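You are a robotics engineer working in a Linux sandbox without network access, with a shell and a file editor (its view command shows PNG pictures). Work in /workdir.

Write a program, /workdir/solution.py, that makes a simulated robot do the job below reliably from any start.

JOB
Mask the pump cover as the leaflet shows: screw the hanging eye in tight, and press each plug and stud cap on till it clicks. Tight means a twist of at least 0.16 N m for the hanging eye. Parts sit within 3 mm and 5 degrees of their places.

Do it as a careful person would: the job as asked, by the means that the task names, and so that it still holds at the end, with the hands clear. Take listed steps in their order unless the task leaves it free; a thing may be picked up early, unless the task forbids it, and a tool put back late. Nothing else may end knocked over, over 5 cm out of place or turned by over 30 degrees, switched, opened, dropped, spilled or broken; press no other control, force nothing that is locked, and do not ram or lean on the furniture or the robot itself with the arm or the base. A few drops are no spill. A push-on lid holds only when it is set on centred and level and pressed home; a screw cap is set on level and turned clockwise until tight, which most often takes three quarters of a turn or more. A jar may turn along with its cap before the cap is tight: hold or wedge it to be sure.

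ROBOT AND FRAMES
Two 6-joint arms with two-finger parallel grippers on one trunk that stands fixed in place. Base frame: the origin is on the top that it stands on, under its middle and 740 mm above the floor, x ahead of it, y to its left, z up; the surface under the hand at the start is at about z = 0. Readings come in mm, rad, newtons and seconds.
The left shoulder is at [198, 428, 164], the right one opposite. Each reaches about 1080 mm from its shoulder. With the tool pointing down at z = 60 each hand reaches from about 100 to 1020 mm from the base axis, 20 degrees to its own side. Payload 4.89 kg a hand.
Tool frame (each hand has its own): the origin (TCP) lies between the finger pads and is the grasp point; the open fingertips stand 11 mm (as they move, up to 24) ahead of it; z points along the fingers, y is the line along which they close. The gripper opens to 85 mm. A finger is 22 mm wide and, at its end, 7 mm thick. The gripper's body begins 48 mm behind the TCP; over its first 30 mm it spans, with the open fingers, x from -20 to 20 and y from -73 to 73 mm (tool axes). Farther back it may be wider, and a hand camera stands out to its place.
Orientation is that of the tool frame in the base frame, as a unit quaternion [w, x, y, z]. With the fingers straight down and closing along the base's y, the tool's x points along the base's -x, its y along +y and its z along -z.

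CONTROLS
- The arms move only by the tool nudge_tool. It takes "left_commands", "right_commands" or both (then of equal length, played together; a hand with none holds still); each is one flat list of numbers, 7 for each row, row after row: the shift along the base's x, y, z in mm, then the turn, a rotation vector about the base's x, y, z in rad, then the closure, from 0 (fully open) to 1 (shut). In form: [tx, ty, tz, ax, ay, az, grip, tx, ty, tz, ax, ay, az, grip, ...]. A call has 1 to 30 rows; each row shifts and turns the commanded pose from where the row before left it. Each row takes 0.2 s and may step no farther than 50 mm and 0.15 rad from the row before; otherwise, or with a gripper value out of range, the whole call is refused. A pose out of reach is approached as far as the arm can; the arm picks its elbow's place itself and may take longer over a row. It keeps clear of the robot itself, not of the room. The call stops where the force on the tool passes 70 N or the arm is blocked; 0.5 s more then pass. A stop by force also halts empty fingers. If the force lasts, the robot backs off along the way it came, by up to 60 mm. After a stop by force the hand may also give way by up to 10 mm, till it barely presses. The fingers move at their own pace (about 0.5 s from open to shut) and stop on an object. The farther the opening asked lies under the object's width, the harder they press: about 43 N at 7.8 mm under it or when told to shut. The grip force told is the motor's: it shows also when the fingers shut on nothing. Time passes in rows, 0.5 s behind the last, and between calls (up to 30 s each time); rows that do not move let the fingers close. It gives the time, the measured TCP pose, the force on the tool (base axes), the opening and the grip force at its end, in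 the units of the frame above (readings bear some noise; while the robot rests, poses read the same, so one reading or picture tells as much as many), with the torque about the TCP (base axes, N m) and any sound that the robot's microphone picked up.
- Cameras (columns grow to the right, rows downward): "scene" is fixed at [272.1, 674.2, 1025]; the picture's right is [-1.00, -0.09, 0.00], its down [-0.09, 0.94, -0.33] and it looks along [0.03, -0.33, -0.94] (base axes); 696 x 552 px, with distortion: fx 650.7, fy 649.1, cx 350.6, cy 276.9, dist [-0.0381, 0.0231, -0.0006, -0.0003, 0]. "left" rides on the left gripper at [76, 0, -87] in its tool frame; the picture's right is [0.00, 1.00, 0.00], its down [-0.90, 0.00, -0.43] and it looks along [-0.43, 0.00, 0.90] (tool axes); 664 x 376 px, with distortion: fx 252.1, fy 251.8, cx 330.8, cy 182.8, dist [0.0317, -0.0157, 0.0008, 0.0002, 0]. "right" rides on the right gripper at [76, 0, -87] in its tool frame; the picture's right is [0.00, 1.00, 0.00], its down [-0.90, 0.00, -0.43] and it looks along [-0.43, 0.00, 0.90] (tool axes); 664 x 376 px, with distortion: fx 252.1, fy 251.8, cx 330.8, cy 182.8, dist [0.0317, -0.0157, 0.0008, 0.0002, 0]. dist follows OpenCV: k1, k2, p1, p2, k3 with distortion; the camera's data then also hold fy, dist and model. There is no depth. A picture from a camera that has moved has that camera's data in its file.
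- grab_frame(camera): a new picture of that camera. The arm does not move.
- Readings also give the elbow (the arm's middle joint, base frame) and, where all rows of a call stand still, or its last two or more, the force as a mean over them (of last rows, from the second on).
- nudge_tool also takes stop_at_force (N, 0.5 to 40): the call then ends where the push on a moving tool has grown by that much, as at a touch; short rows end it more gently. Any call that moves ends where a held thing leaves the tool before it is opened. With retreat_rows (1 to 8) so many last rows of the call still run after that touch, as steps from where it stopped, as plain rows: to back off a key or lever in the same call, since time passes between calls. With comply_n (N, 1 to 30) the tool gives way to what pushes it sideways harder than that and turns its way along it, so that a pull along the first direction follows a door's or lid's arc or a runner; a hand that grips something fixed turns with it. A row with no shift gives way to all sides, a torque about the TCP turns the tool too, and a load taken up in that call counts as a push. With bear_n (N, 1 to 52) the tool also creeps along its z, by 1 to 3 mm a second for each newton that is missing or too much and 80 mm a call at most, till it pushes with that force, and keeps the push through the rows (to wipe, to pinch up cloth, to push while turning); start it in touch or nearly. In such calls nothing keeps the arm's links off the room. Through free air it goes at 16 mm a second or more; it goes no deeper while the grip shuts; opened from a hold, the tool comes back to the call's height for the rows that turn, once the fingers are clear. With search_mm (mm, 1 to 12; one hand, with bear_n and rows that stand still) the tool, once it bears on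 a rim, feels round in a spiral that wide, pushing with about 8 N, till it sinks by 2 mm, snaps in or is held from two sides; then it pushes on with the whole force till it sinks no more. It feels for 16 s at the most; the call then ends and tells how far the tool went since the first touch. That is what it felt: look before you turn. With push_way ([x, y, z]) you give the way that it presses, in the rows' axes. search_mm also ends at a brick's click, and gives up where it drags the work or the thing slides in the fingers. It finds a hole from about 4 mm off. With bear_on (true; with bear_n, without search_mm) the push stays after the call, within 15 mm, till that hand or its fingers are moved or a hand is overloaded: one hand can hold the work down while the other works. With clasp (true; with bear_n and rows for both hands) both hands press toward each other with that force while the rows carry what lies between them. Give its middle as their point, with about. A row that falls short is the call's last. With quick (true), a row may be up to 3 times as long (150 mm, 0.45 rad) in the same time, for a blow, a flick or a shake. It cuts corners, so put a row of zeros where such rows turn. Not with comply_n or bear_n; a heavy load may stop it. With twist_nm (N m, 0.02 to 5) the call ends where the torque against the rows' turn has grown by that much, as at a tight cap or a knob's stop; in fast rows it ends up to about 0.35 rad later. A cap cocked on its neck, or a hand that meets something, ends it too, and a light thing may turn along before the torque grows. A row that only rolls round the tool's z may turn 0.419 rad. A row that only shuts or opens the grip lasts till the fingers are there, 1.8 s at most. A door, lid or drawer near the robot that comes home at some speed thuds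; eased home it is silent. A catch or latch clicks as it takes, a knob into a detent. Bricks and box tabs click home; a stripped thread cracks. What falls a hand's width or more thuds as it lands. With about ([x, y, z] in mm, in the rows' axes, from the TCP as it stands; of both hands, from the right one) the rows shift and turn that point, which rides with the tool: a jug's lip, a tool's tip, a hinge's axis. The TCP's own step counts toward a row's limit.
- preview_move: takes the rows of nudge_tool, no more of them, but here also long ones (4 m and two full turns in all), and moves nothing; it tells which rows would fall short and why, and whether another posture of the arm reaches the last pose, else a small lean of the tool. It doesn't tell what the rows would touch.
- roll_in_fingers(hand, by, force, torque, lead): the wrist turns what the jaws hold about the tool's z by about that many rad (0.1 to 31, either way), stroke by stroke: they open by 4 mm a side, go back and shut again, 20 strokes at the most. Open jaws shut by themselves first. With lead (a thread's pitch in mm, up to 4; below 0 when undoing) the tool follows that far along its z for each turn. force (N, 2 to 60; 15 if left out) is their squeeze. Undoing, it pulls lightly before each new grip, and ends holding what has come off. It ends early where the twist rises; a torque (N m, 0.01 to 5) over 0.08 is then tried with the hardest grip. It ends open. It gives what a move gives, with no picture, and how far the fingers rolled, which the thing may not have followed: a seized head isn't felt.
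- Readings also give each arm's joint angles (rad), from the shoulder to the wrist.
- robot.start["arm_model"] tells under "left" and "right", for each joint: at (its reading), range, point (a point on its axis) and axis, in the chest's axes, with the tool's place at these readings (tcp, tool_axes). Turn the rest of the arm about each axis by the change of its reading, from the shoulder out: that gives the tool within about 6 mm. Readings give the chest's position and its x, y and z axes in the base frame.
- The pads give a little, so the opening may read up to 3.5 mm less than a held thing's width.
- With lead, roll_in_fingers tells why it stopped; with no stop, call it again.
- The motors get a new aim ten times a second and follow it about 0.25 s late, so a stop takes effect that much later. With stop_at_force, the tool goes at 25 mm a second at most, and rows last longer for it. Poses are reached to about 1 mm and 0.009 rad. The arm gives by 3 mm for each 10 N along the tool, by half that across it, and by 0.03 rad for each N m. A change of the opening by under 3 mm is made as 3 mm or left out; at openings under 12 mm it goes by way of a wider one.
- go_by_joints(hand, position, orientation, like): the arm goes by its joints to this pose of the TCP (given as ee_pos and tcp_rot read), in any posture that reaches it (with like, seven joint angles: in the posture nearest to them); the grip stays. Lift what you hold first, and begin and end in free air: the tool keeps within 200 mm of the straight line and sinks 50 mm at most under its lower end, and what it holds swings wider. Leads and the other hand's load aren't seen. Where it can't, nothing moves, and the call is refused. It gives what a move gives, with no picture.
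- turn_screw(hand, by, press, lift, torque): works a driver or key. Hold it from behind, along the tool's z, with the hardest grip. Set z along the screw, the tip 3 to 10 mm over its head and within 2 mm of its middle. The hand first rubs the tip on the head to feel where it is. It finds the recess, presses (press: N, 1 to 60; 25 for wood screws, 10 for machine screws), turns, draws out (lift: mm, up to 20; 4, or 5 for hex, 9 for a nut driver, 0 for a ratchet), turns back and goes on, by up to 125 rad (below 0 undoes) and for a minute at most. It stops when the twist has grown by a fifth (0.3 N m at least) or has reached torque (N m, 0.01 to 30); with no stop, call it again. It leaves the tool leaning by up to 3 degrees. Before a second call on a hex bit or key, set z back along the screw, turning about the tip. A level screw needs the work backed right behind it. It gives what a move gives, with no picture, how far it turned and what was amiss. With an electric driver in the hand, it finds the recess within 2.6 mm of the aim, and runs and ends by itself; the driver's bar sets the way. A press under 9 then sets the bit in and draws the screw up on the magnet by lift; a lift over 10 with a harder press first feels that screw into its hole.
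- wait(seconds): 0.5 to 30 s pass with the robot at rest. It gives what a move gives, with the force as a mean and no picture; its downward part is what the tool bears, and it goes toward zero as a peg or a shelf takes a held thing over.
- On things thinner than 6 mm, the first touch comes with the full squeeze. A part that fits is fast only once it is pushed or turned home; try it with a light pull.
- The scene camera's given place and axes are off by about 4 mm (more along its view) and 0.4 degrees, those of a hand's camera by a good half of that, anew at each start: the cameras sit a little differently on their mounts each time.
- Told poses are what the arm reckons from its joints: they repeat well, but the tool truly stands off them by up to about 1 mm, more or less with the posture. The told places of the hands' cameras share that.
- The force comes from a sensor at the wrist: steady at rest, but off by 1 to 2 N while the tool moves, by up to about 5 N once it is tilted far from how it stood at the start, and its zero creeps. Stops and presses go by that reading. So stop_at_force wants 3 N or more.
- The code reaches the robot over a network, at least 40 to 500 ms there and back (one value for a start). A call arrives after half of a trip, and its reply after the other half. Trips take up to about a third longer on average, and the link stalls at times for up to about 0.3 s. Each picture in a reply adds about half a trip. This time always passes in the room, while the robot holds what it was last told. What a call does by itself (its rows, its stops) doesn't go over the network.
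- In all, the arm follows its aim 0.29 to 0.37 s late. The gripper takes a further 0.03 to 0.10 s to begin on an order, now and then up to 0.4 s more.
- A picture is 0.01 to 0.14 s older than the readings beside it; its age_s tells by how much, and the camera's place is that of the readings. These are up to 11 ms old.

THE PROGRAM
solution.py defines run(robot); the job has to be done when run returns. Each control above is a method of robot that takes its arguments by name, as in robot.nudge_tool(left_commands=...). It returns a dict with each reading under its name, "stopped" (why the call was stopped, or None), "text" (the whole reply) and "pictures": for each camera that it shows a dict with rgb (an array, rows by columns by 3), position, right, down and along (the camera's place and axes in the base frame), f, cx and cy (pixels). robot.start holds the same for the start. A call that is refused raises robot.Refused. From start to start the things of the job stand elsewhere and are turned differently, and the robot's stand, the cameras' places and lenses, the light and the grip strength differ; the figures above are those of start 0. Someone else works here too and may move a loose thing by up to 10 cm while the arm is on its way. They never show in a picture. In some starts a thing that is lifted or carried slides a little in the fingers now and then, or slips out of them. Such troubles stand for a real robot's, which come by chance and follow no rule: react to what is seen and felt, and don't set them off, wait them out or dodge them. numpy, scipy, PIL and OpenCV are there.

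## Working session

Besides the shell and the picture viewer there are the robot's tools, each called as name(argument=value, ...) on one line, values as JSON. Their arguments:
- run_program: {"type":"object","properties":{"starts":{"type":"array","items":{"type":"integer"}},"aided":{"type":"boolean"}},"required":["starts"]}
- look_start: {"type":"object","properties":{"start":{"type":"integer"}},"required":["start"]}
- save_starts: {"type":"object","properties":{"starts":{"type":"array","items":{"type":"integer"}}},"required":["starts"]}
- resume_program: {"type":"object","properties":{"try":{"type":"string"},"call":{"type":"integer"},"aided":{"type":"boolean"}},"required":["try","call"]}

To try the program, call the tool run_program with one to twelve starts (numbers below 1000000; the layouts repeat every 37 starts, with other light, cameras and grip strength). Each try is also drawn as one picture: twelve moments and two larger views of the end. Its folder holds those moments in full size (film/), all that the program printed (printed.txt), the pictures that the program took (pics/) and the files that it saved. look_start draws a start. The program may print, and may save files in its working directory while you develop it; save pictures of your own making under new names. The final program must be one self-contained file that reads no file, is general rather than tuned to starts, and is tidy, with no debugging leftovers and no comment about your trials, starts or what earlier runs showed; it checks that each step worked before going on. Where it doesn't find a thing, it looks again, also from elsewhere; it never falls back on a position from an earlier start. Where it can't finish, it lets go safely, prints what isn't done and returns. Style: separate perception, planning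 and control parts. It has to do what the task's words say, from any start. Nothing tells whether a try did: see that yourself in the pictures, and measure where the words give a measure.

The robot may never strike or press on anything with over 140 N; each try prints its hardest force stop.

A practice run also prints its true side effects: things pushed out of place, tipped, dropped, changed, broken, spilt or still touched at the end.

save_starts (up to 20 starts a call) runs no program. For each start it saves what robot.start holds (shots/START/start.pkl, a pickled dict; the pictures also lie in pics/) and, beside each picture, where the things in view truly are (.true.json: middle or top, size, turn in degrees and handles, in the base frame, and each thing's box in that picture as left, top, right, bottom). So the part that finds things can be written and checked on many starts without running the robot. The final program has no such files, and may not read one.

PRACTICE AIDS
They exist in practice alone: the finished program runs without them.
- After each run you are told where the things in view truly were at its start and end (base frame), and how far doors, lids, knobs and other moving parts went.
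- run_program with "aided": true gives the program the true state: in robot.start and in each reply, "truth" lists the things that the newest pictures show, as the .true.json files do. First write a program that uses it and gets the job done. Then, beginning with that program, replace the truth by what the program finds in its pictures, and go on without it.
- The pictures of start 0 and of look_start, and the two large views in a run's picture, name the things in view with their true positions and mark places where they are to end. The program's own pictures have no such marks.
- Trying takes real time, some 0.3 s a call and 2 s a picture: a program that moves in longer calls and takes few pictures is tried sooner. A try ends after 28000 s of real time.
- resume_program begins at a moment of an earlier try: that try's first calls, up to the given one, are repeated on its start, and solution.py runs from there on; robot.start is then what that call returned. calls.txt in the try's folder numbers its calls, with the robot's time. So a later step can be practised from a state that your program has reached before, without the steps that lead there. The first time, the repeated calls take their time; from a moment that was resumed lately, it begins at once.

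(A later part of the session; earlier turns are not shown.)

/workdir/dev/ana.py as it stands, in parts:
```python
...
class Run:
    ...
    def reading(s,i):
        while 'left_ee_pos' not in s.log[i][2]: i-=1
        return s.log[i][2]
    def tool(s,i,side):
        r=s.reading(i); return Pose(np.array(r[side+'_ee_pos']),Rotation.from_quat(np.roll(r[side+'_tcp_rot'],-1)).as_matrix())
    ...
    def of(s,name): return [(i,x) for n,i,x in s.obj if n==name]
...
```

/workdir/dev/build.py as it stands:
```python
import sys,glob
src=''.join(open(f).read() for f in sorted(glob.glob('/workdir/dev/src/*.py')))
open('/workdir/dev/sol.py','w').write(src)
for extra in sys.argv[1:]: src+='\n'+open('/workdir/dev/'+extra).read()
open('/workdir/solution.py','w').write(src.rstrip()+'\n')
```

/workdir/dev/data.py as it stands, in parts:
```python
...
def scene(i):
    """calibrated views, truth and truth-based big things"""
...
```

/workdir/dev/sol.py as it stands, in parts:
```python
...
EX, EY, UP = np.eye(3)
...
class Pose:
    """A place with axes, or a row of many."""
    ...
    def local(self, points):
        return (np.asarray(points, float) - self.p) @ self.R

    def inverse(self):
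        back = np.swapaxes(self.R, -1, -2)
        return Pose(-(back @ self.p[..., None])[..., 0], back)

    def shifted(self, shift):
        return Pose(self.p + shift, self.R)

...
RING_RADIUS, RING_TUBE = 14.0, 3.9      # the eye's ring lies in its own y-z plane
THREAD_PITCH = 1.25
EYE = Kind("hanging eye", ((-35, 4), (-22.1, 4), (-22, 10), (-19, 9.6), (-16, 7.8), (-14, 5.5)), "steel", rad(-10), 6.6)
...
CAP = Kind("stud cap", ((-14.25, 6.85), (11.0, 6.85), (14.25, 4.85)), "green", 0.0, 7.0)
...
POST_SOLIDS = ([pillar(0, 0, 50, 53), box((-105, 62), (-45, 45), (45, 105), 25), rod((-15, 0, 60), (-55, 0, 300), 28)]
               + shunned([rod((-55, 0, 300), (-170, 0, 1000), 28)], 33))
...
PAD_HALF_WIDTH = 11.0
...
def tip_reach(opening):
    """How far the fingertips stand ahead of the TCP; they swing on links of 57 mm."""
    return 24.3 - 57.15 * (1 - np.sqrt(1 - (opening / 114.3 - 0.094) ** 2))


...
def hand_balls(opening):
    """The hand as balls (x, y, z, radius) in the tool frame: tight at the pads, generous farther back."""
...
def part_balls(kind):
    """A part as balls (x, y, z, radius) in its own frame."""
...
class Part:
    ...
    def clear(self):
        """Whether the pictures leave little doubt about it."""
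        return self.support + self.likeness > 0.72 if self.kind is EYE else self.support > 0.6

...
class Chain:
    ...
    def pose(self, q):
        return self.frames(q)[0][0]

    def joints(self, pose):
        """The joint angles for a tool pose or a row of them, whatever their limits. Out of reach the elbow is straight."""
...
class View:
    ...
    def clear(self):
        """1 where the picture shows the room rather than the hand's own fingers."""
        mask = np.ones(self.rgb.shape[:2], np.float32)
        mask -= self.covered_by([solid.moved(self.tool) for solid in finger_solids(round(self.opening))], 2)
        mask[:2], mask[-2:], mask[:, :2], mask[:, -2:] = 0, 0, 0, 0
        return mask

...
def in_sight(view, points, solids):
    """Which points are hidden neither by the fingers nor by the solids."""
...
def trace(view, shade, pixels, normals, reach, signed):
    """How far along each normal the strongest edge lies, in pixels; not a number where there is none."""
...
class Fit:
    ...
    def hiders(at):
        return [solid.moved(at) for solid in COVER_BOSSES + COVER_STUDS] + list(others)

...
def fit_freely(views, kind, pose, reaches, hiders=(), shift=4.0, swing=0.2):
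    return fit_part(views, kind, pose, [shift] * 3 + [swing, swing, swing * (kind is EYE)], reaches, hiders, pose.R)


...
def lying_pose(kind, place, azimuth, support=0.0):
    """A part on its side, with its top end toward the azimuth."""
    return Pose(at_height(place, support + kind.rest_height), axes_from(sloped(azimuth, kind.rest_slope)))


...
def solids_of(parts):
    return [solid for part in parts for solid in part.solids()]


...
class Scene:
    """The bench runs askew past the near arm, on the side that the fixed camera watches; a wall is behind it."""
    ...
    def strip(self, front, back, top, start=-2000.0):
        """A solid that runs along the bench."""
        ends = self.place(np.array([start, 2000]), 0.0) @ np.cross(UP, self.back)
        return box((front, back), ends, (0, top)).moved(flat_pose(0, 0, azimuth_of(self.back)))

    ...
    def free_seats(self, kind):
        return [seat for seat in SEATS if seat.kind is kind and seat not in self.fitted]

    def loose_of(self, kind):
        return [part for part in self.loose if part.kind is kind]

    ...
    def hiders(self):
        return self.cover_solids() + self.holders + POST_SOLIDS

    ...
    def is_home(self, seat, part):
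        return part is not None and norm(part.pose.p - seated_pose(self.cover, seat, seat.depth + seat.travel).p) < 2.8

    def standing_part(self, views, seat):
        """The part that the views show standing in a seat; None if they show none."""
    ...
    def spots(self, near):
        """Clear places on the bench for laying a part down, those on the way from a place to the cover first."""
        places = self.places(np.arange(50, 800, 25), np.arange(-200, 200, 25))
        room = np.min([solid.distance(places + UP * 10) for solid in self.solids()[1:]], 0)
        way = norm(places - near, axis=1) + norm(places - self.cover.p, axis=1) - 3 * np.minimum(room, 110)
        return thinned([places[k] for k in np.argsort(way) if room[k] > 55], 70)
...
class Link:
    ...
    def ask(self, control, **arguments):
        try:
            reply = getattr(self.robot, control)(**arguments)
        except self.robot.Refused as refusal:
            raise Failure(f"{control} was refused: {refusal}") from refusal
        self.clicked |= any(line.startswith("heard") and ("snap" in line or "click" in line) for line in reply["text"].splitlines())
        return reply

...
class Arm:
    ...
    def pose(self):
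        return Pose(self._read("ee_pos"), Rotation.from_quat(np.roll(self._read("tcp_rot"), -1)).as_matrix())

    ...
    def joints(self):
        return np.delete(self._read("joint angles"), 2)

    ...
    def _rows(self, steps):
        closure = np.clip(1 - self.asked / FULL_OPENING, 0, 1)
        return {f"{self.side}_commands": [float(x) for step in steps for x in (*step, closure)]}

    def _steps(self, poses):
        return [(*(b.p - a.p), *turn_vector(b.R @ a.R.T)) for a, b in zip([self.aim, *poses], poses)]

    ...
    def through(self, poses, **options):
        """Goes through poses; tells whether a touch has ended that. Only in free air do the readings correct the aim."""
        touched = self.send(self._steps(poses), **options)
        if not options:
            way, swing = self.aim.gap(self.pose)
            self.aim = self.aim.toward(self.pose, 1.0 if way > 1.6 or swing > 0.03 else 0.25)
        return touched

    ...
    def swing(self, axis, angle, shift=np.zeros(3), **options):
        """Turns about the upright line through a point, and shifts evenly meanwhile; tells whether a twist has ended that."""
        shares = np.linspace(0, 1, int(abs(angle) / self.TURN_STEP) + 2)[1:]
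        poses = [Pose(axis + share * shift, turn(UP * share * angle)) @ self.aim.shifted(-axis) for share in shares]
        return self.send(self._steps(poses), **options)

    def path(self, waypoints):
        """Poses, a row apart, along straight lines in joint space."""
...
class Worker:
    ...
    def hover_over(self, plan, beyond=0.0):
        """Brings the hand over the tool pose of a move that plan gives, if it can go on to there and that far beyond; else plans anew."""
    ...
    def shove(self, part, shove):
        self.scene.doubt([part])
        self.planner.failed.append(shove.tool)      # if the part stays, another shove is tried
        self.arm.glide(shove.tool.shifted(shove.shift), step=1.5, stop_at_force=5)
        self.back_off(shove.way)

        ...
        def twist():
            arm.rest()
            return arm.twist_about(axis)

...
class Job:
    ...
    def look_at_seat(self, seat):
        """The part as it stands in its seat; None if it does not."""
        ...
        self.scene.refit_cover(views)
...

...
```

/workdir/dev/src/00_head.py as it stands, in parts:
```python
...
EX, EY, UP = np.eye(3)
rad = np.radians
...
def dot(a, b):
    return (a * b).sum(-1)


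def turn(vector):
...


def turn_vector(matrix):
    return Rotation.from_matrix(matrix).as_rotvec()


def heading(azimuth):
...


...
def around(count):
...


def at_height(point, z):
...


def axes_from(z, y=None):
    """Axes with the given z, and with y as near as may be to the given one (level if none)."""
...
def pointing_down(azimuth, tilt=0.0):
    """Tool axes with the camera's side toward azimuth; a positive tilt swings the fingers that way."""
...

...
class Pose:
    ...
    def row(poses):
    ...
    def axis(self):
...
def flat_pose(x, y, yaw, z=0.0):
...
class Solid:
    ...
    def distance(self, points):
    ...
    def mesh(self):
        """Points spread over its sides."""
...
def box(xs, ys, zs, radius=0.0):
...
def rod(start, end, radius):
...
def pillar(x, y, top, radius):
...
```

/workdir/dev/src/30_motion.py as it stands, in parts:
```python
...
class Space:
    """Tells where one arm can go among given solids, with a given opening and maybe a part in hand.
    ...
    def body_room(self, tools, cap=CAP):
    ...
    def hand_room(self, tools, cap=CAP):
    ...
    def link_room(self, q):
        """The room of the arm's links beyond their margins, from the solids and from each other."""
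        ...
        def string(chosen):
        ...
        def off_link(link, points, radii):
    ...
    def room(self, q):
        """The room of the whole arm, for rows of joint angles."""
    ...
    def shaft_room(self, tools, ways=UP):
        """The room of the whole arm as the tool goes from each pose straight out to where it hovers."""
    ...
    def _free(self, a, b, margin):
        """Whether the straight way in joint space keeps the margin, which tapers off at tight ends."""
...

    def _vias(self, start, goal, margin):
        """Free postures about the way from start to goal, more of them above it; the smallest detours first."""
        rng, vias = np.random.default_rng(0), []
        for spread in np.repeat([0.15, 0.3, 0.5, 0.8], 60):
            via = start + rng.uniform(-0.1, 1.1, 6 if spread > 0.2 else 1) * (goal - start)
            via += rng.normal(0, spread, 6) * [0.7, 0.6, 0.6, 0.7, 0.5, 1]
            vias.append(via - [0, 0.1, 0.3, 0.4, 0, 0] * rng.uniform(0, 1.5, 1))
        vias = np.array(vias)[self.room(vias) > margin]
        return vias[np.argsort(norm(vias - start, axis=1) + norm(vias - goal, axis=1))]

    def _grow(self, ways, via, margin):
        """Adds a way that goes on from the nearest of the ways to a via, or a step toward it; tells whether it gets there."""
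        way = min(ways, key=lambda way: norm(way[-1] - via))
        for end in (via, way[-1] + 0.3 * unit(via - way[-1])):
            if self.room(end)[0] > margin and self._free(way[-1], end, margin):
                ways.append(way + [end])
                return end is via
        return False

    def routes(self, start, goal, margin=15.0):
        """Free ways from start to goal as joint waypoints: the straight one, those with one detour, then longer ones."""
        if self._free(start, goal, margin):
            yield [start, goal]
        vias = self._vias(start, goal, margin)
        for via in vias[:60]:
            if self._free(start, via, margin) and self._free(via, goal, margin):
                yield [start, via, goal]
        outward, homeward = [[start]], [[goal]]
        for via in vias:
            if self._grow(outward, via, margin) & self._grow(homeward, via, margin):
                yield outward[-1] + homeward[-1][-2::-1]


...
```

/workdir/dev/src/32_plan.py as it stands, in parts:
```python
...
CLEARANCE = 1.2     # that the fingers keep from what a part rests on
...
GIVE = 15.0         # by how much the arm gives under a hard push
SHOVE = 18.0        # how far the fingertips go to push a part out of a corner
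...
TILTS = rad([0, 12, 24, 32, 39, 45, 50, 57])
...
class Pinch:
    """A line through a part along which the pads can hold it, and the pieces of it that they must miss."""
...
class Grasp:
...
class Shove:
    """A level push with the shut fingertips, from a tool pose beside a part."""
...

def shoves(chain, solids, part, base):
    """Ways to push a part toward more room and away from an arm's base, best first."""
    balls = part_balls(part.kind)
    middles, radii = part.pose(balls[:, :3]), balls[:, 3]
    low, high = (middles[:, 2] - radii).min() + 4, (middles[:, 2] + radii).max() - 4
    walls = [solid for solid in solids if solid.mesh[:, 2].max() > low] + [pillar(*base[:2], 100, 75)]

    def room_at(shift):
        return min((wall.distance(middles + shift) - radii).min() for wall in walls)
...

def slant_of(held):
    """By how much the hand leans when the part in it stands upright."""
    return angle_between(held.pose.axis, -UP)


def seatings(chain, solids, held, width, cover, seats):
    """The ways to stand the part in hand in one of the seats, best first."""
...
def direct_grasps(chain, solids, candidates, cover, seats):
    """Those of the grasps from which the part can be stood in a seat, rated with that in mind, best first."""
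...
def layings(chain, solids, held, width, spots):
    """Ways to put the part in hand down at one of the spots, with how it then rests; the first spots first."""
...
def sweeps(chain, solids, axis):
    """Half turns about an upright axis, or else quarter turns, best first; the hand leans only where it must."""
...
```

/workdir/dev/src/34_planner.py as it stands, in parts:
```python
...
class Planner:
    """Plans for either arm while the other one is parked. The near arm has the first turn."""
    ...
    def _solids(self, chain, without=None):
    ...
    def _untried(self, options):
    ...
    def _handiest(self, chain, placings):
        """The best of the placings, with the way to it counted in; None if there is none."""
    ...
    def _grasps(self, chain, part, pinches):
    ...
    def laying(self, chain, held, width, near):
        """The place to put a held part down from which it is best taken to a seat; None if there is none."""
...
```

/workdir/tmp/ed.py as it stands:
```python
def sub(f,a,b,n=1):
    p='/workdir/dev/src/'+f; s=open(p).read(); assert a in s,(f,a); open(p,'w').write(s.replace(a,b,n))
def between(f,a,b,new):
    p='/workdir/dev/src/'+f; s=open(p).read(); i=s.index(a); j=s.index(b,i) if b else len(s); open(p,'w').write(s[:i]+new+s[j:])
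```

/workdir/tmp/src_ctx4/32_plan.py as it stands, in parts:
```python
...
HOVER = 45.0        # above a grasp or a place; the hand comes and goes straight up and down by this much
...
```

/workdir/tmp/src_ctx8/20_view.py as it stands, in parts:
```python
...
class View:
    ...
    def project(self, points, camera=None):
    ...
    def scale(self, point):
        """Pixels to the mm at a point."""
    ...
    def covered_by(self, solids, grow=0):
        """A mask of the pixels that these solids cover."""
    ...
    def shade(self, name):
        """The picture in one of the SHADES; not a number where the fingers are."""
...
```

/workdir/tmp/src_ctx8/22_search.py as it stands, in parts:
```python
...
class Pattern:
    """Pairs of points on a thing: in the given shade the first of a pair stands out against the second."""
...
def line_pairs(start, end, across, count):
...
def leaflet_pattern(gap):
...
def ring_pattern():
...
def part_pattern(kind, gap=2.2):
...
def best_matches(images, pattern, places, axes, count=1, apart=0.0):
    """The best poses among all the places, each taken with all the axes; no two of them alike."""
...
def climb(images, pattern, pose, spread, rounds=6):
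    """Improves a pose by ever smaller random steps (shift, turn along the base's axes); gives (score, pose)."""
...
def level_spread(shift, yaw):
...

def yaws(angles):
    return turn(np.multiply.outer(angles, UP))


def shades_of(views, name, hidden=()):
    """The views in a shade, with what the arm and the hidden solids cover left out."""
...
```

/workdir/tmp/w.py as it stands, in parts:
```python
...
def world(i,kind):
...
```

```bash
cd /workdir/tmp && export OMP_NUM_THREADS=1 && cat > e6.py <<'EOF'
from ed import *
between('30_motion.py','    def _vias(','    def _grow(','''    def _vias(self, start, goal, margin):
        """Free postures about the way from start to goal, more of them above it; the smallest detours first."""
        rng, vias = np.random.default_rng(0), []
        for spread in np.repeat([0.15, 0.3, 0.5, 0.8], 60):
            via = start + rng.uniform(-0.1, 1.1, 6 if spread > 0.2 else 1) * (goal - start)
            via += rng.normal(0, spread, 6) * [0.7, 0.6, 0.6, 0.7, 0.5, 1]
            vias.append(via - [0, 0.1, 0.3, 0.4, 0, 0] * rng.uniform(0, 1.5, 1))
        vias = np.array(vias)[self.room(vias) > margin]
        return vias[np.argsort(norm(vias - start, axis=1) + norm(vias - goal, axis=1))]

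''')
EOF
cd .. && cat >> tmp/r3.py <<'EOF'
EOF
cat > tmp/r4.py <<'EOF'
import sys; sys.path.insert(0,'/workdir/tmp')
from w import *
R=Run('036_68'); sc,pl,ch=world(31,CAP); sc.fitted={}; q=np.delete(R.reading(199)['left_joint angles'],2)
i,(n,P,T)=R.of('pick')[0]; held=Part(CAP,Pose(*T).inverse()@Pose(*P)); sp=Space(ch[0],pl._solids(ch[0])+[sc.strip(Scene.FRONT,Scene.WALL,25)],14,held)
def up(q,s): return q+s*(np.array([q[0],-.1,.7,.6,np.pi/2,q[5]])-q)
np.set_printoptions(precision=1)
for pla,_ in list(layings(ch[0],pl._solids(ch[0]),held,14,sc.spots(P[0])))[:90:3]:
    g=ch[0].joints(pla.tool.shifted(UP*45)); print(g,[[int(sp._free(a,b,15)) for a,b in ((q,up(q,s)),(up(q,s),up(g,s)),(up(g,s),g))] for s in (.3,.6,1)])
print(sp.room(np.linspace(q,up(q,1),20)))
EOF
python3 tmp/r4.py
```

```text
[-0.5  0.1  2.4  1.5  2.  -0.3] [[1, 0, 1], [0, 0, 1], [0, 1, 1]]
[ 1.1  0.4  1.9  1.4  2.  -0.3] [[1, 0, 1], [0, 0, 1], [0, 1, 1]]
[-0.6  0.2  2.3  1.5  2.1 -0.4] [[1, 0, 1], [0, 0, 1], [0, 1, 1]]
[-1.4  0.1  2.3  1.5  1.4  0.1] [[1, 0, 1], [0, 0, 1], [0, 1, 1]]
[-0.7  0.2  2.2  1.4  1.7 -0.1] [[1, 0, 1], [0, 0, 1], [0, 1, 1]]
[0.6 0.2 2.2 1.5 1.1 0.4] [[1, 0, 1], [0, 0, 1], [0, 1, 1]]
[-0.6  0.3  2.1  1.5  2.1 -0.4] [[1, 0, 1], [0, 0, 1], [0, 1, 1]]
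[-1.3  0.3  2.1  1.4  1.4  0.1] [[1, 0, 1], [0, 0, 1], [0, 1, 1]]
[-0.   0.7  1.5  1.2  1.6 -0. ] [[1, 0, 1], [0, 0, 1], [0, 1, 1]]
[ 0.1  0.8  1.3  1.1  1.9 -0.2] [[1, 0, 1], [0, 0, 1], [0, 1, 1]]
[-0.4  0.6  1.7  1.4  1.   0.4] [[1, 0, 1], [0, 0, 1], [0, 1, 1]]
[-0.8  0.5  1.8  1.3  1.8 -0.2] [[1, 0, 1], [0, 0, 1], [0, 1, 1]]
[-1.4  0.2  2.2  1.5  1.   0.4] [[1, 0, 1], [0, 0, 1], [0, 1, 1]]
[-0.1  0.9  1.   0.9  1.7 -0.1] [[1, 0, 1], [0, 0, 1], [0, 1, 1]]
[-0.5  0.5  1.8  1.7  0.8  0.8] [[1, 0, 1], [0, 0, 1], [0, 1, 1]]
[-0.7  0.6  1.6  1.2  1.8 -0.1] [[1, 0, 1], [0, 0, 1], [0, 1, 1]]
[-1.3  0.3  2.1  1.6  0.9  0.5] [[1, 0, 1], [0, 0, 1], [0, 1, 1]]
[-0.5  0.7  1.4  1.2  2.  -0.3] [[1, 0, 1], [0, 0, 1], [0, 1, 1]]
[-1.   0.5  1.8  1.4  1.1  0.4] [[1, 0, 1], [0, 0, 1], [0, 1, 1]]
[-0.1  0.8  1.2  1.1  2.1 -0.3] [[1, 0, 1], [0, 0, 1], [0, 1, 1]]
[-0.5  0.7  1.4  1.2  1.1  0.3] [[1, 0, 1], [0, 0, 1], [0, 1, 1]]
[-0.7  0.5  2.4  3.4  0.7  2.2] [[1, 0, 1], [0, 0, 1], [0, 1, 1]]
[-0.7  0.7  1.4  1.2  1.3  0.2] [[1, 0, 1], [0, 0, 1], [0, 1, 1]]
[-1.   0.3  2.5  2.9  0.6  1.6] [[1, 0, 1], [0, 0, 1], [0, 1, 1]]
[ 19.8  37.5  40.   40.   40.   -6.6 -16.7 -22.7 -24.4 -22.2 -18.1 -12.3 -11.7  -8.6  -2.4   7.8  22.   40.   40.   40. ]
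```

```bash
cd /workdir/tmp && python3 - <<'EOF'
from ed import *
sub('30_motion.py','''        for via in vias:
            if self._grow''','''        for via in [*vias, *vias]:
            if self._grow''')
EOF
cd .. && python3 dev/build.py && python3 tmp/lint.py; awk 'length>130{print FILENAME":"FNR": "length}' dev/src/*.py; awk 'length>120' solution.py | wc -l; cat dev/src/20_view.py
```

```text
unused local find_parts image
unused local find_parts image
lines 2270 long 3 >120 70
dev/src/10_models.py:207: 132
dev/src/22_search.py:24: 134
dev/src/22_search.py:25: 135
dev/src/22_search.py:124: 134
dev/src/26_parts.py:51: 135
dev/src/26_parts.py:52: 135
dev/src/26_parts.py:57: 141
dev/src/28_scene.py:172: 140
dev/src/30_motion.py:18: 131
dev/src/30_motion.py:76: 135
dev/src/32_plan.py:132: 138
dev/src/32_plan.py:140: 131
dev/src/32_plan.py:197: 142
dev/src/34_planner.py:90: 132
dev/src/40_arm.py:16: 132
dev/src/44_worker.py:33: 138
dev/src/50_job.py:89: 141
70
# ======================================================================================
# Perception: pictures
# ======================================================================================

def share(excess, brightness, low, high):
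    """How far a colour's excess, as a share of the brightness, has come from low to high."""
    return np.clip((excess / (brightness + 20) - low) / (high - low), 0, 1)


# Ways to read a picture. The tints are linear, for finding edges exactly; the others are for searching.
SHADES = {
    "red tint": lambda r, g, b: (r + b - 2 * g) / 12,
    "green tint": lambda r, g, b: (2 * g - r - b) / 12,
    "blue tint": lambda r, g, b: np.maximum(b - g, 0) / 6,
    "red": lambda r, g, b: share(np.minimum(r + b - 2 * g, r - g), r, 0.15, 0.45),
    "green": lambda r, g, b: share(g - np.maximum(r, b), g, 0.05, 0.3),
    "blue": lambda r, g, b: share(np.minimum(b - g, (b - r) * 0.7), b, 0.1, 0.33),
    "wood": lambda r, g, b: share(np.minimum(r - b, 2.5 * (g - b)), r, 0.15, 0.35) * np.clip((r - g) / 10, 0, 1),
    "light": lambda r, g, b: 4 * np.log((r + g + b) / 3 + 15),
    "yellow": lambda r, g, b: np.log((g + 5) / (b + 5)),
    "paper": lambda r, g, b: 1.5 * np.log(np.minimum(g, b) + 15),
    "steel": lambda r, g, b: 3 * np.log(b + 15) + 5 * np.log((b + 15) / (np.maximum(r, b) + 15)).clip(-9, -0.15),
}


class Mount:
    """How a camera truly sits, as a small step (shift, turn) from its told place."""
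    SPREAD = np.array([2.5, 2.5, 2.5, rad(0.25), rad(0.25), rad(0.25)])

    def __init__(self):
        self.step = np.zeros(6)


class View:
    """A picture of a hand's camera, with the tool's pose, its opening and the arm's lower links at that moment."""

    def __init__(self, picture, mount, tool, opening, links=()):
        self.rgb, self.mount, self.tool, self.opening, self.links = picture["rgb"], mount, tool, opening, list(links)
        self.told = Pose(np.array(picture["position"], float), axes_from(picture["along"], picture["down"]))
        self.focal = np.array([picture["f"], picture.get("fy", picture["f"])], float)
        self.centre = np.array([picture["cx"], picture["cy"]], float) - 0.5
        self.distortion = np.array(picture.get("dist", np.zeros(5)), float)
        self._shades = {}

    @property
    def camera(self):
        return self.told.stepped(self.mount.step)

    def project(self, points, camera=None):
        camera, points = camera or self.camera, np.asarray(points)
        precision = np.result_type(points, np.float32)
        across, down, depth = camera.R.T.astype(precision) @ (points.reshape(-1, 3) - camera.p.astype(precision)).T
        x, y = (np.where(depth > 1, offset / np.maximum(depth, 1), 2).clip(-2, 2) for offset in (across, down))
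        k1, k2, p1, p2, k3 = self.distortion.tolist()
        r2 = np.minimum(x * x + y * y, 2.6)
        gain = 1 + r2 * (k1 + r2 * (k2 + r2 * k3)) + 2 * (p2 * x + p1 * y)
        (fx, fy), (cx, cy) = self.focal.tolist(), self.centre.tolist()
        return np.stack([(x * gain + p2 * r2) * fx + cx, (y * gain + p1 * r2) * fy + cy], -1).reshape(*points.shape[:-1], 2)

    def rays(self, pixels):
        matrix = np.array([[self.focal[0], 0, self.centre[0]], [0, self.focal[1], self.centre[1]], [0, 0, 1]])
        flat = cv2.undistortPoints(np.asarray(pixels, float).reshape(-1, 1, 2), matrix, self.distortion).reshape(-1, 2)
        return unit(np.c_[flat, np.ones(len(flat))] @ self.camera.R.T)

    def on_level(self, pixels, z):
        """Where the rays of these pixels meet a level plane."""
        rays, eye = self.rays(pixels), self.camera.p
        return eye + rays * ((z - eye[2]) / np.minimum(rays[:, 2:], -1e-3))

    def scale(self, point):
        """Pixels to the mm at a point."""
        return self.focal[0] / max(self.camera.local(point)[2], 1.0)

    @staticmethod
    def sample(image, pixels):
        flat = np.asarray(pixels, np.float32).reshape(-1, 2)
        rows = np.pad(flat, ((0, 1024 - len(flat) % 1024), (0, 0))).reshape(-1, 1024, 2)
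        values = cv2.remap(image, rows, None, cv2.INTER_LINEAR, borderMode=cv2.BORDER_REPLICATE)
        return values.reshape(-1, *image.shape[2:])[:len(flat)].reshape(np.shape(pixels)[:-1] + image.shape[2:])

    def covered_by(self, solids, grow=0):
        """A mask of the pixels that these solids cover."""
        mask, camera = np.zeros(self.rgb.shape[:2], np.uint8), self.camera
        for solid in solids:
            local = camera.local(solid.mesh)
            points = solid.mesh[2 * local[:, 2] > np.abs(local[:, :2]).max(1)]
            if len(points) > 2:
                cv2.fillConvexPoly(mask, cv2.convexHull(np.round(self.project(points, camera)).astype(np.int32)), 1)
        return cv2.dilate(mask, cv2.getStructuringElement(cv2.MORPH_ELLIPSE, (2 * grow + 1,) * 2))

    @cached_property
    def clear(self):
        """1 where the picture shows the room rather than the hand's own fingers."""
        mask = np.ones(self.rgb.shape[:2], np.float32)
        mask -= self.covered_by([solid.moved(self.tool) for solid in finger_solids(round(self.opening))], 2)
        mask[:2], mask[-2:], mask[:, :2], mask[:, -2:] = 0, 0, 0, 0
        return mask

    def shows(self, points):
        return self.sample(self.clear, self.project(points)) > 0.99

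    def faces(self, point):
        """Whether a point lies in the picture, or not far outside of it."""
        across, down, depth = self.camera.local(point)
        return depth > 30 and abs(across) < 1.8 * depth and abs(down) < 1.2 * depth

    def shade(self, name):
        """The picture in one of the SHADES; not a number where the fingers are."""
        if name not in self._shades:
            red, green, blue = cv2.split(cv2.GaussianBlur(self.rgb.astype(np.float32), (0, 0), 0.6))
            self._shades[name] = np.where(self.clear > 0, SHADES[name](red, green, blue), np.nan).astype(np.float32)
        return self._shades[name]
```

```bash
cd /workdir && python3 -c "import black" 2>&1 | tail -1; awk 'length>120{sub("dev/src/","",FILENAME); print substr(FILENAME,1,2)":"FNR":"$0}' dev/src/*.py
```

```text
ModuleNotFoundError: No module named 'black'
10:120:            y, z = (inner + 18) * (1 - share) + (54 + opening / 7) * share, (tip - 45) * (1 - share) - (62 + opening / 4) * share
10:153:            pieces = [((-RING_TUBE, 0, 0), (RING_TUBE, 0, 0), kind.top), (-22 * UP, -15 * UP, 10), (-35 * UP, -22 * UP, 4)]
10:197:        """The joint angles for a tool pose or a row of them, whatever their limits. Out of reach the elbow is straight."""
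10:201:        pan = np.arctan2(hub[..., 1], hub[..., 0]) - np.arcsin(self.OFFSET / np.maximum(norm(hub[..., :2], axis=-1), self.OFFSET))
10:207:        bend = np.arccos(np.clip((reach ** 2 + rise ** 2 - self.UPPER ** 2 - self.FORE ** 2) / (2 * self.UPPER * self.FORE), -1, 1))
10:210:        return np.stack([pan, lift, bend, lift + bend - dip, yaw, np.arctan2(-dot(x, np.cross(z, out)), -dot(x, out))], -1)
10:222:        hand = [box((-60, 105), (-80, 80), (-125, -55)), box((-22, 22), (-80, 80), (-55, 25)), rod(-242 * UP, -120 * UP, 45)]
20:58:        return np.stack([(x * gain + p2 * r2) * fx + cx, (y * gain + p1 * r2) * fy + cy], -1).reshape(*points.shape[:-1], 2)
22:24:    sides = [line_pairs((corner - length, s * width, height), (length - corner, s * width, height), EY * s * gap, 7) for s in (-1, 1)]
22:25:    sides += [line_pairs((s * length, corner - width, height), (s * length, width - corner, height), EX * s * gap, 7) for s in (-1, 1)]
22:53:    return Pattern(EYE.colour, np.array([(RING_RADIUS * s, (RING_RADIUS + gap) * s) for s in spokes for gap in (-8, 8)]), 0.7)
22:61:        shank = [(h * UP + r * s, h * UP + (r + 7) * s) for h, r in ((-19, 6), (-20, 6), (-30, 0.5)) for s in heading(around(6))]
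22:124:    return {view: np.where(view.covered_by(view.links + list(hidden), 1) > 0, np.float32(np.nan), view.shade(name)) for view in views}
22:164:    return max((climb(images, leaflet_pattern(4), pose, level_spread(8, 0.04)) for pose in rough), key=lambda pair: pair[0])
24:107:            pixels, visible = view.project(at(points)), in_sight(view, at(points), hiders(at) if callable(hiders) else hiders)
24:108:            offsets = trace(view, shade, pixels, normals, max(1.5, round(reach * view.scale(at.p))), shade.endswith("tint"))
26:20:    ground = cv2.inpaint((np.nan_to_num(light[::4, ::4]) * 10).astype(np.uint8), gaps[::4, ::4].copy(), 2, cv2.INPAINT_NS)
26:26:    """From 0 to 1, how like steel each pixel is: brighter than the bench or the cover's plate about it, or paler than wood."""
26:51:        rings = best_matches(images, ring_pattern(), places, np.array([axes_from(way) for way in ways]) @ turn(-EY * np.pi / 2), 6, 12)
26:52:        starts = [best_matches(images, part_pattern(kind), ring.p[None], ring.R @ turn(np.outer(around(20), EX)))[0] for ring in rings]
26:57:        starts = best_matches(images, part_pattern(kind, 3), middles, np.array([axes_from(s * way) for way in ways for s in (-1, 1)]), 4, 16)
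26:94:    """Fits a part from a rough pose, either end first; if that fits badly, then also from the ways it may rest there."""
26:102:        starts = [Pose(place, axes_from(way)) for way in ways for place in (fit.pose.p, at_height(fit.pose.p, kind.rest_height))]
26:108:    """The parts of a kind at the places that within accepts, best first; images maps views to how like it each pixel is."""
28:109:        return [replace(solid, radius=solid.radius + 15) for solid in POST_SOLIDS] + leaflet + solids_of(self.fitted.values())
28:169:        ways = product((seat.depth, seat.depth + seat.travel), around(12)[:6]) if seat.kind is EYE else [(seat.depth, 0)]
28:172:        fit = max((fit_freely(views, seat.kind, start, (4, 3, 2, 1.5), others, 2.0, 0.06) for start in starts), key=lambda fit: fit.support)
30:18:        self.halves, self.radii, self.margins = map(np.array, zip(*((solid.half, solid.radius, solid.margin) for solid in solids)))
30:63:        gaps = [off_link(link, *hand) for link in links[:6]] + [off_link(link, *string(links[6:])) for link in links[:4]]
30:76:        for q in (low, high, self.chain.joints(tools.shifted(ways * HOVER / 3)), self.chain.joints(tools.shifted(ways * HOVER / 1.5))):
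30:103:        """Adds a way that goes on from the nearest of the ways to a via, or a step toward it; tells whether it gets there."""
30:112:        """Free ways from start to goal as joint waypoints: the straight one, those with one detour, then longer ones."""
32:76:        return [Pinch(at_height(middle, lowest), heading(way + skew), length + 2, -4 * abs(skew)) for skew in rad([0, -12, 12])]
32:78:        Pinch(middle, heading(way + skew), length * np.cos(skew) + kind.girth * abs(np.sin(skew)), -1 - abs(np.sin(2 * skew)))
32:96:        turns = [axes_from(down, side * pinch.across) @ turn(EY * tilt) for side in (-1, 1) for tilt in np.r_[TILTS, -TILTS[1:]]]
32:97:        tools = Pose.row([Pose(pinch.point - axes @ [x, 0, tip - 8], axes) for axes in turns for x in (0, -3, 3, -6, 6)])
32:102:        merits = np.where(free & (overlap > 2.2), np.minimum(overlap, 4) + 0.15 * overlap, -np.inf).reshape(len(turns), -1)
32:104:        merits += pinch.merit + 0.4 * gap + 0.2 * opened.body_room(tools, 10.0) - 0.5 * np.arccos(-tools.axis[:, 2].clip(-1, 1))
32:109:                found.append(Grasp(tools[k], opened.opening, merits[k] - 2 * (1 - ways[k, 2]), ways[k], held, pinch.width))
32:130:        azimuth, tilt, lean, aside, height = rng.uniform((0, -1, -0.9, -14, low), (2 * np.pi, 1, 0.9, 14, high + 4), (900, 5)).T
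32:132:        tips = axes[:, :, 2] * tip_reach(0) * [1, 1, 0] + np.outer((axes[:, 2] @ space.hand[:, :3].T).min(1) - height.clip(low, high), UP)
32:140:        merits = gain + 0.15 * space.body_room(tools, 20.0) - 3 * tools.axis[:, 2] - 0.3 * touch.hand_room(tools.shifted(9 * line))
32:157:    merits = (0.5 * np.minimum(room, 4) + 0.2 * space.body_room(tools, 12.0) + 0.3 * space.hand_room(sunk, 4.0).clip(-3, 4) - 1.2
32:174:    """How the part in hand is let go over the origin: (tool pose, its rest pose, its fall); None if it would fall far."""
32:176:    rests = [lying_pose(kind, np.zeros(3), 0.0) @ Pose(np.zeros(3), turn(UP * spin)) for spin in around(2 if kind is EYE else 72)]
32:197:    """Tool poses with the shut fingertips on a point, best first. They lean only where they must, and then touch it with their lower edge."""
32:201:    tools = Pose(top - axes[:, :, 2] * tip_reach(0) + axes[:, :, 0] * np.sign(tilts)[:, None] * (PAD_HALF_WIDTH - 1), axes)
32:202:    room = np.minimum(space.shaft_room(tools.shifted(-3 * UP)), space.link_room(chain.joints(tools.shifted(-GIVE * UP))))
32:240:        room = np.minimum(space.shaft_room(tools) + 3, np.minimum(space.body_room(tools), space.link_room(joints))).clip(0, 8)
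34:34:                   key=lambda placing: placing.merit - 0.2 * np.abs(chain.joints(placing.tool) - self.posture_of(chain)).max())
34:41:        return direct_grasps(chain, self._solids(chain, part), self._grasps(chain, part, pinches), self.scene.cover, seats)
34:47:            if len(seatings(chain, self._solids(chain), held, kind.girth, self.scene.cover, self.scene.free_seats(kind))) > 1:
34:66:        Best is a grasp that leads straight to a seat, next one from which the part is laid down and taken anew, last a shove.
34:90:        placing = self._handiest(chain, seatings(chain, self._solids(chain), held, width, scene.cover, scene.free_seats(held.kind)))
34:111:            found += [(chain, sweep) for sweep in self._untried(sweeps(chain, self._solids(chain, eye), eye.pose.p))[:1]]
40:16:        self.clicked |= any(line.startswith("heard") and ("snap" in line or "click" in line) for line in reply["text"].splitlines())
40:87:        """Goes through poses; tells whether a touch has ended that. Only in free air do the readings correct the aim."""
40:101:        """Turns about the upright line through a point, and shifts evenly meanwhile; tells whether a twist has ended that."""
40:112:            effort = np.cumsum(np.maximum.reduce([norm(np.diff(tools.p, axis=0), axis=1) / self.STEP, swings / self.TURN_STEP,
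40:121:        samples = [path[k] for k in np.unique(np.linspace(0, len(path) - 1, self.MOST_ROWS - len(then)).round().astype(int))]
40:122:        return "every row is in reach" in self.link.ask("preview_move", **self._rows(self._steps(samples + list(then))))["text"]
44:19:        return Space(self.chain, self.scene.solids() + self.other.chain.solids(self.other.joints) + [low], opening, self.held)
44:33:        """Brings the hand over the tool pose of a move that plan gives, if it can go on to there and that far beyond; else plans anew."""
44:44:        """Takes the hand out of the work along a way or, if the arm cannot follow that, up toward where there is most room."""
44:137:        placing = self.hover_over(lambda: self.planner.laying(self.chain, self.held, self.width, self.arm.pose.p) or self.grasp)
44:175:            arm.through([Pose(at_height(place, arm.pose.p[2] + 3), goal.R) for place in (arm.aim.p, arm.aim.p, tried.p)])
44:238:        snug = twist() - idle > 0.1 or arm.swing(axis, 0.05 - angle, -UP * THREAD_PITCH * angle / (2 * np.pi), twist_nm=0.1)
50:11:        self.planner = Planner(self.scene, [arm.chain for arm in arms], lambda chain: arms[chain is arms[1].chain].joints)
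50:89:            part = min(scene.loose_of(kind), key=lambda other: norm(other.pose.p - aim) - 300 * other.likeness * (kind is EYE), default=None)
50:111:            if not (scene.is_home(seat, scene.standing_part(views, seat)) or scene.is_home(seat, self.look_at_seat(seat))):
```

```bash
cd /workdir && cp -r dev/src tmp/src_prewrap && cat > tmp/wrap.py <<'XEOF'
import glob
T='''
@10:120
            y = (inner + 18) * (1 - share) + (54 + opening / 7) * share
            z = (tip - 45) * (1 - share) - (62 + opening / 4) * share
@10:153
            pieces = [(-RING_TUBE * EX, RING_TUBE * EX, kind.top), (-22 * UP, -15 * UP, 10), (-35 * UP, -22 * UP, 4)]
@10:197
        """Joint angles for a tool pose or a row of them, whatever their limits. Out of reach the elbow is straight."""
@10:201
        radius = np.maximum(norm(hub[..., :2], axis=-1), self.OFFSET)
        pan = np.arctan2(hub[..., 1], hub[..., 0]) - np.arcsin(self.OFFSET / radius)
@10:207
        cosine = (reach ** 2 + rise ** 2 - self.UPPER ** 2 - self.FORE ** 2) / (2 * self.UPPER * self.FORE)
        bend = np.arccos(np.clip(cosine, -1, 1))
@10:210
        roll = np.arctan2(-dot(x, np.cross(z, out)), -dot(x, out))
        return np.stack([pan, lift, bend, lift + bend - dip, yaw, roll], -1)
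@10:222
        hand = [box((-60, 105), (-80, 80), (-125, -55)), box((-22, 22), (-80, 80), (-55, 25)),
                rod(-242 * UP, -120 * UP, 45)]
@20:58
        pixels = np.stack([(x * gain + p2 * r2) * fx + cx, (y * gain + p1 * r2) * fy + cy], -1)
        return pixels.reshape(*points.shape[:-1], 2)
@22:24
    x, y = length - corner, width - corner
    sides = [line_pairs((-x, s * width, height), (x, s * width, height), EY * s * gap, 7) for s in (-1, 1)]
@22:25
    sides += [line_pairs((s * length, -y, height), (s * length, y, height), EX * s * gap, 7) for s in (-1, 1)]
@22:53
    pairs = [(RING_RADIUS * s, (RING_RADIUS + gap) * s) for s in spokes for gap in (-8, 8)]
    return Pattern(EYE.colour, np.array(pairs), 0.7)
@22:61
        shank = [(h * UP + r * s, h * UP + (r + 7) * s)
                 for h, r in ((-19, 6), (-20, 6), (-30, 0.5)) for s in heading(around(6))]
@22:124
    return {view: np.where(view.covered_by(view.links + list(hidden), 1) > 0, np.float32(np.nan), view.shade(name))
            for view in views}
@22:164
    found = [climb(images, leaflet_pattern(4), pose, level_spread(8, 0.04)) for pose in rough]
    return max(found, key=lambda pair: pair[0])
@24:107
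            pixels, span = view.project(at(points)), max(1.5, round(reach * view.scale(at.p)))
            visible = in_sight(view, at(points), hiders(at) if callable(hiders) else hiders)
@24:108
            offsets = trace(view, shade, pixels, normals, span, shade.endswith("tint"))
@26:20
    coarse = (np.nan_to_num(light[::4, ::4]) * 10).astype(np.uint8)
    ground = cv2.inpaint(coarse, gaps[::4, ::4].copy(), 2, cv2.INPAINT_NS)
@26:26
    """From 0 to 1, how like steel each pixel is: brighter than the bench or the plate about it, or paler than wood."""
@26:51
        axes = np.array([axes_from(way) for way in ways]) @ turn(-EY * np.pi / 2)
        spins = turn(np.outer(around(20), EX))
@26:52
        starts = [best_matches(images, part_pattern(kind), ring.p[None], ring.R @ spins)[0]
                  for ring in best_matches(images, ring_pattern(), places, axes, 6, 12)]
@26:57
        axes = np.array([axes_from(s * way) for way in ways for s in (-1, 1)])
        starts = best_matches(images, part_pattern(kind, 3), middles, axes, 4, 16)
@26:94
    """Fits a part from a rough pose, either end first; if that fits badly, also from the ways it may rest there."""
@26:102
        places = fit.pose.p, at_height(fit.pose.p, kind.rest_height)
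        starts = [Pose(place, axes_from(way)) for way in ways for place in places]
@26:108
    """The parts of a kind at the places that within accepts, best first; images tells how like it each pixel is."""
@28:109
        post = [replace(solid, radius=solid.radius + 15) for solid in POST_SOLIDS]
        return post + leaflet + solids_of(self.fitted.values())
@28:169
        depths = seat.depth, seat.depth + seat.travel
        ways = product(depths, around(12)[:6]) if seat.kind is EYE else [(seat.depth, 0)]
@28:172
        fits = [fit_freely(views, seat.kind, start, (4, 3, 2, 1.5), others, 2.0, 0.06) for start in starts]
        fit = max(fits, key=lambda fit: fit.support)
@30:18
        self.halves = np.array([solid.half for solid in solids])
        self.radii, self.margins = np.array([(solid.radius, solid.margin) for solid in solids]).T
@30:63
        wrist = string(links[6:])
        gaps = [off_link(link, *hand) for link in links[:6]] + [off_link(link, *wrist) for link in links[:4]]
@30:76
        between = [self.chain.joints(tools.shifted(ways * HOVER * share)) for share in (1 / 3, 2 / 3)]
        for q in (low, high, *between):
@30:103
        """Adds a way on from the nearest of the ways to a via, or a step toward it; tells whether it gets there."""
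@30:112
        """Free ways from start to goal as joint waypoints: the straight one, those with a detour, then longer ones."""
@32:76
        return [Pinch(at_height(middle, lowest), heading(way + skew), length + 2, -4 * abs(skew))
                for skew in rad([0, -12, 12])]
@32:77
    across = [Pinch(middle + shift * pose.axis, heading(way + np.pi / 2), kind.girth) for shift in (0, -5, -10)]
@32:78
    return across + [Pinch(middle, heading(way + skew), length * np.cos(skew) + kind.girth * abs(np.sin(skew)),
@32:79
                           -1 - abs(np.sin(2 * skew))) for skew in rad(np.arange(-75, 76, 15))]
@32:96
        turns = [axes_from(down, side * pinch.across) @ turn(EY * tilt)
                 for side in (-1, 1) for tilt in np.r_[TILTS, -TILTS[1:]]]
@32:97
        tools = Pose.row([Pose(pinch.point - R @ [x, 0, tip - 8], R) for R in turns for x in (0, -3, 3, -6, 6)])
@32:102
        merits = np.where(free & (overlap > 2.2), np.minimum(overlap, 4) + 0.15 * overlap, -np.inf)
        merits = merits.reshape(len(turns), -1)
@32:104
        merits += pinch.merit + 0.4 * gap + 0.2 * opened.body_room(tools, 10.0)
        merits -= 0.5 * np.arccos(-tools.axis[:, 2].clip(-1, 1))
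@32:109
                merit = merits[k] - 2 * (1 - ways[k, 2])
                found.append(Grasp(tools[k], opened.opening, merit, ways[k], held, pinch.width))
@32:157
    merits = (0.5 * np.minimum(room, 4) + 0.2 * space.body_room(tools, 12.0)
              + 0.3 * (space.hand_room(sunk, 4.0).clip(-3, 4) - 4)
@32:174
    """How the part in hand is let go over the origin: (tool pose, rest pose, fall); None if it would fall far."""
@32:176
    lying = lying_pose(kind, np.zeros(3), 0.0)
    rests = [lying @ flat_pose(0, 0, spin) for spin in around(2 if kind is EYE else 72)]
@32:197
    """Tool poses with the shut fingertips on a point, best first.

    They lean only where they must, and then touch it with their lower edge.
    """
@32:201
    edges = axes[:, :, 0] * np.sign(tilts)[:, None] * (PAD_HALF_WIDTH - 1)
    tools = Pose(top - axes[:, :, 2] * tip_reach(0) + edges, axes)
@32:202
    deepest = chain.joints(tools.shifted(-GIVE * UP))
    room = np.minimum(space.shaft_room(tools.shifted(-3 * UP)), space.link_room(deepest))
@32:240
        room = np.min([space.shaft_room(tools) + 3, space.body_room(tools), space.link_room(joints)], 0).clip(0, 8)
@34:33
        def worth(placing):
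            return placing.merit - 0.2 * np.abs(chain.joints(placing.tool) - self.posture_of(chain)).max()

@34:34
        return max(self._untried(placings), key=worth, default=None)
@34:40
        candidates, seats = self._grasps(chain, part, pinches), self.scene.free_seats(part.kind)
@34:41
        return direct_grasps(chain, self._solids(chain, part), candidates, self.scene.cover, seats)

    def _seatings(self, chain, held, width):
        return seatings(chain, self._solids(chain), held, width, self.scene.cover, self.scene.free_seats(held.kind))
@34:47
            if len(self._seatings(chain, held, kind.girth)) > 1:
@34:66
        Best is a grasp that leads straight to a seat, then one from which the part is laid down and taken anew,
        and last a shove.
@34:89
@34:90
        placing = self._handiest(chain, self._seatings(chain, held, width))
@34:111
            options = self._untried(sweeps(chain, self._solids(chain, eye), eye.pose.p))
            found += [(chain, sweep) for sweep in options[:1]]
@40:16
        sounds = " ".join(line for line in reply["text"].splitlines() if line.startswith("heard"))
        self.clicked |= "snap" in sounds or "click" in sounds
@40:87
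        """Goes through poses; tells whether a touch has ended that. Readings correct the aim only in free air."""
@40:101
        """Turns about the upright line through a point while shifting evenly; tells whether a twist has ended that."""
@40:112
            ways = norm(np.diff(tools.p, axis=0), axis=1)
            effort = np.cumsum(np.maximum.reduce([ways / self.STEP, swings / self.TURN_STEP,
@40:121
        chosen = np.unique(np.linspace(0, len(path) - 1, self.MOST_ROWS - len(then)).round().astype(int))
        rows = self._rows(self._steps([path[k] for k in chosen] + list(then)))
@40:122
        return "every row is in reach" in self.link.ask("preview_move", **rows)["text"]
@44:19
        solids = self.scene.solids() + self.other.chain.solids(self.other.joints) + [low]
        return Space(self.chain, solids, opening, self.held)
@44:33
        """Brings the hand over the tool pose of a move that plan gives.

        If the arm cannot go on to that pose and that far beyond it, another move is planned.
        """
@44:44
        """Takes the hand out of the work along a way or, if the arm cannot follow that, up toward the most room."""
@44:137
        here = self.arm.pose.p
        placing = self.hover_over(lambda: self.planner.laying(self.chain, self.held, self.width, here) or self.grasp)
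@44:175
            above = arm.pose.p[2] + 3
            arm.through([Pose(at_height(place, above), goal.R) for place in (arm.aim.p, arm.aim.p, tried.p)])
@44:238
        lead = -UP * THREAD_PITCH * angle / (2 * np.pi)
        snug = twist() - idle > 0.1 or arm.swing(axis, 0.05 - angle, lead, twist_nm=0.1)
@50:11
        by_chain = {arm.chain: arm for arm in arms}
        self.planner = Planner(self.scene, list(by_chain), lambda chain: by_chain[chain].joints)
@50:89
            part = min(scene.loose_of(kind), default=None,
                       key=lambda other: norm(other.pose.p - aim) - 300 * other.likeness * (kind is EYE))
@50:111
            seen = scene.standing_part(views, seat)
            if not (scene.is_home(seat, seen) or scene.is_home(seat, self.look_at_seat(seat))):
'''
E={}
for blk in T.split('\n@')[1:]:
    head,_,body=blk.partition('\n'); f,n=head.split(':'); E.setdefault(f,{})[int(n)]=body
for f,ed in E.items():
    p=glob.glob(f'/workdir/dev/src/{f}_*.py')[0]; L=open(p).read().split('\n')
    for n in sorted(ed,reverse=True):
        if len(L[n-1])<=120: print('short line replaced',f,n,L[n-1])
        body=ed[n].rstrip('\n') if (f,n)==('50',111) else ed[n]
        L[n-1:n]=body.split('\n') if body else []
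    open(p,'w').write('\n'.join(L))
from ed import *
between('32_plan.py','def shoves(','def slant_of(','''def tips_behind(middle, line, heights):
    """A spread of tool poses, leaning all ways, with the shut fingertips at these heights and well short of a point."""
    (low, high), rng = heights, np.random.default_rng(0)
    azimuth, tilt, lean, aside, rise = rng.uniform(-1, 1, (5, 1200))
    axes = yaws(np.pi * azimuth) @ pointing_down(0.0) @ turn(np.outer(tilt, EY) + np.outer(lean, 0.9 * EX))
    places = middle - 40 * line + np.outer(aside, 14 * np.cross(UP, line)) - axes[:, :, 2] * tip_reach(0)
    places[:, 2] = np.interp(rise, (-1, 0.2), (low, high)) - (axes[:, 2] @ hand_balls(0)[:, :3].T).min(1)
    return Pose(places, axes)


def shoves(chain, solids, part, base):
    """Ways to push a part toward more room and away from an arm's base, best first."""
    balls = part_balls(part.kind)
    middles, radii = part.pose(balls[:, :3]), balls[:, 3]
    heights = (middles[:, 2] - radii).min() + 4, (middles[:, 2] + radii).max() - 4
    walls = [solid for solid in solids if solid.mesh[:, 2].max() > heights[0]] + [pillar(*base[:2], 100, 75)]
    space, touch, before = (Space(chain, chosen, 0) for chosen in (solids, part.solids(), solids + part.solids()))
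    found = []
    for line in heading(around(24)):
        track = middles + line * SHOVE * np.array([0, 0.4, 0.8, 1.6])[:, None, None]
        rooms = np.min([wall.distance(track) - radii for wall in walls], (0, 2))
        if rooms.min() < min(rooms[0], 0) - 2:
            continue
        tools = tips_behind(middles.mean(0), line, heights)
        for _ in range(4):
            tools = tools.shifted(np.outer(touch.hand_room(tools, 20.0) - 2, line))
        tools = tools[touch.hand_room(tools.shifted(7 * line), 2.0) < -1]
        for share in (0, 1, 0.5):
            tools = tools[space.hand_room(tools.shifted(line * SHOVE * share), 2.0) > CLEARANCE]
        gain = 0.4 * min(rooms[-1], 25) + 0.25 * min(norm((track[-1].mean(0) - base)[:2]), 200)
        bite = -touch.hand_room(tools.shifted(9 * line))
        merits = gain + 0.3 * bite + 0.15 * space.body_room(tools, 20.0) - 3 * tools.axis[:, 2]
        for ways in (np.tile(UP, (len(merits), 1)), -tools.axis):
            room = np.minimum(before.shaft_room(tools, ways), space.shaft_room(tools.shifted(line * SHOVE), ways))
            found += [Shove(tools[k], line * SHOVE, merits[k], ways[k]) for k in np.flatnonzero(room > CLEARANCE)]
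    return sorted(found, key=lambda shove: -shove.merit)


''')
sub('22_search.py','''def yaws(angles):
    return turn(np.multiply.outer(angles, UP))


''','')
sub('00_head.py','''def turn_vector(''','''def yaws(angles):
    return turn(np.multiply.outer(angles, UP))


def turn_vector(''')
sub('20_view.py','def share(excess','def colour_share(excess'); sub('20_view.py','b: share(','b: colour_share(',9)
XEOF
cd tmp && python3 wrap.py && cd .. && python3 dev/build.py && python3 tmp/lint.py; awk 'length>120{sub("dev/src/","",FILENAME); print substr(FILENAME,1,2)":"FNR":"$0}' dev/src/*.py; export OMP_NUM_THREADS=1; timeout 560 python3 tmp/m4.py
```

```text
short line replaced 32 79         for skew in rad(np.arange(-75, 76, 15))]
short line replaced 32 77     return [Pinch(middle + shift * pose.axis, heading(way + np.pi / 2), kind.girth) for shift in (0, -5, -10)] + [
short line replaced 34 89         scene = self.scene
short line replaced 34 40         seats = self.scene.free_seats(part.kind)
short line replaced 34 33         return max(self._untried(placings), default=None,
unused local find_parts image
unused local find_parts image
lines 2329 long 0 >120 0
22 small plug ['right shove lean40 m63.0', 'grasp'] 33
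24 stud cap ['left shove lean48 m55.3', 'grasp'] 23
5 small plug ['left shove lean9 m57.1', 'left shove lean27 m57.1', 'grasp'] 38
20 stud cap ['NONE'] 19
26 stud cap ['right shove lean12 m55.7', 'right shove lean46 m54.5', 'right shove lean48 m56.0', 'right shove lean46 m54.5'] 97
7 stud cap ['NONE'] 26
16 hanging eye ['left shove lean44 m60.5', 'grasp'] 20
17 hanging eye ['right shove lean24 m64.2', 'grasp'] 20
13 stud cap ['left shove lean28 m64.4', 'grasp'] 32
5 small plug ['left shove lean21 m58.2', 'grasp'] 36
8 small plug ['NONE'] 32
29 small plug ['right shove lean18 m57.3', 'right shove lean14 m57.4', 'right shove lean10 m57.8', 'grasp'] 46
31 stud cap ['grasp'] 7
```

```bash
cd /workdir && cat >> dev/x_nook.py <<'EOF'
_FORCE=[]; _tk=Planner.taking; _gr=Planner._grasps; _sh=Worker.shove; _dr=Worker.stand_in_seat
def _tk2(s,parts,chains):
    on=[p for p in parts if (np.abs(s.scene.cover.local(p.pose.p)[:2])<[110,75]).all()]
    try: return _tk(s,on or parts,chains)
    except Failure:
        if not _FORCE: raise
        _FORCE.clear(); return _tk(s,on or parts,chains)
def _dr2(s):
    try: return _dr(s)
    except Failure as e:
        if 'purpose' in str(e): _FORCE.append(1)
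        raise
Planner.taking=_tk2; Planner._grasps=lambda s,*a:[] if _FORCE else _gr(s,*a); Worker.shove=lambda s,*a:(_FORCE.clear(),_sh(s,*a)); Worker.stand_in_seat=_dr2
EOF
python3 dev/build.py x_record.py x_nook.py
```

```text
(no output)
```

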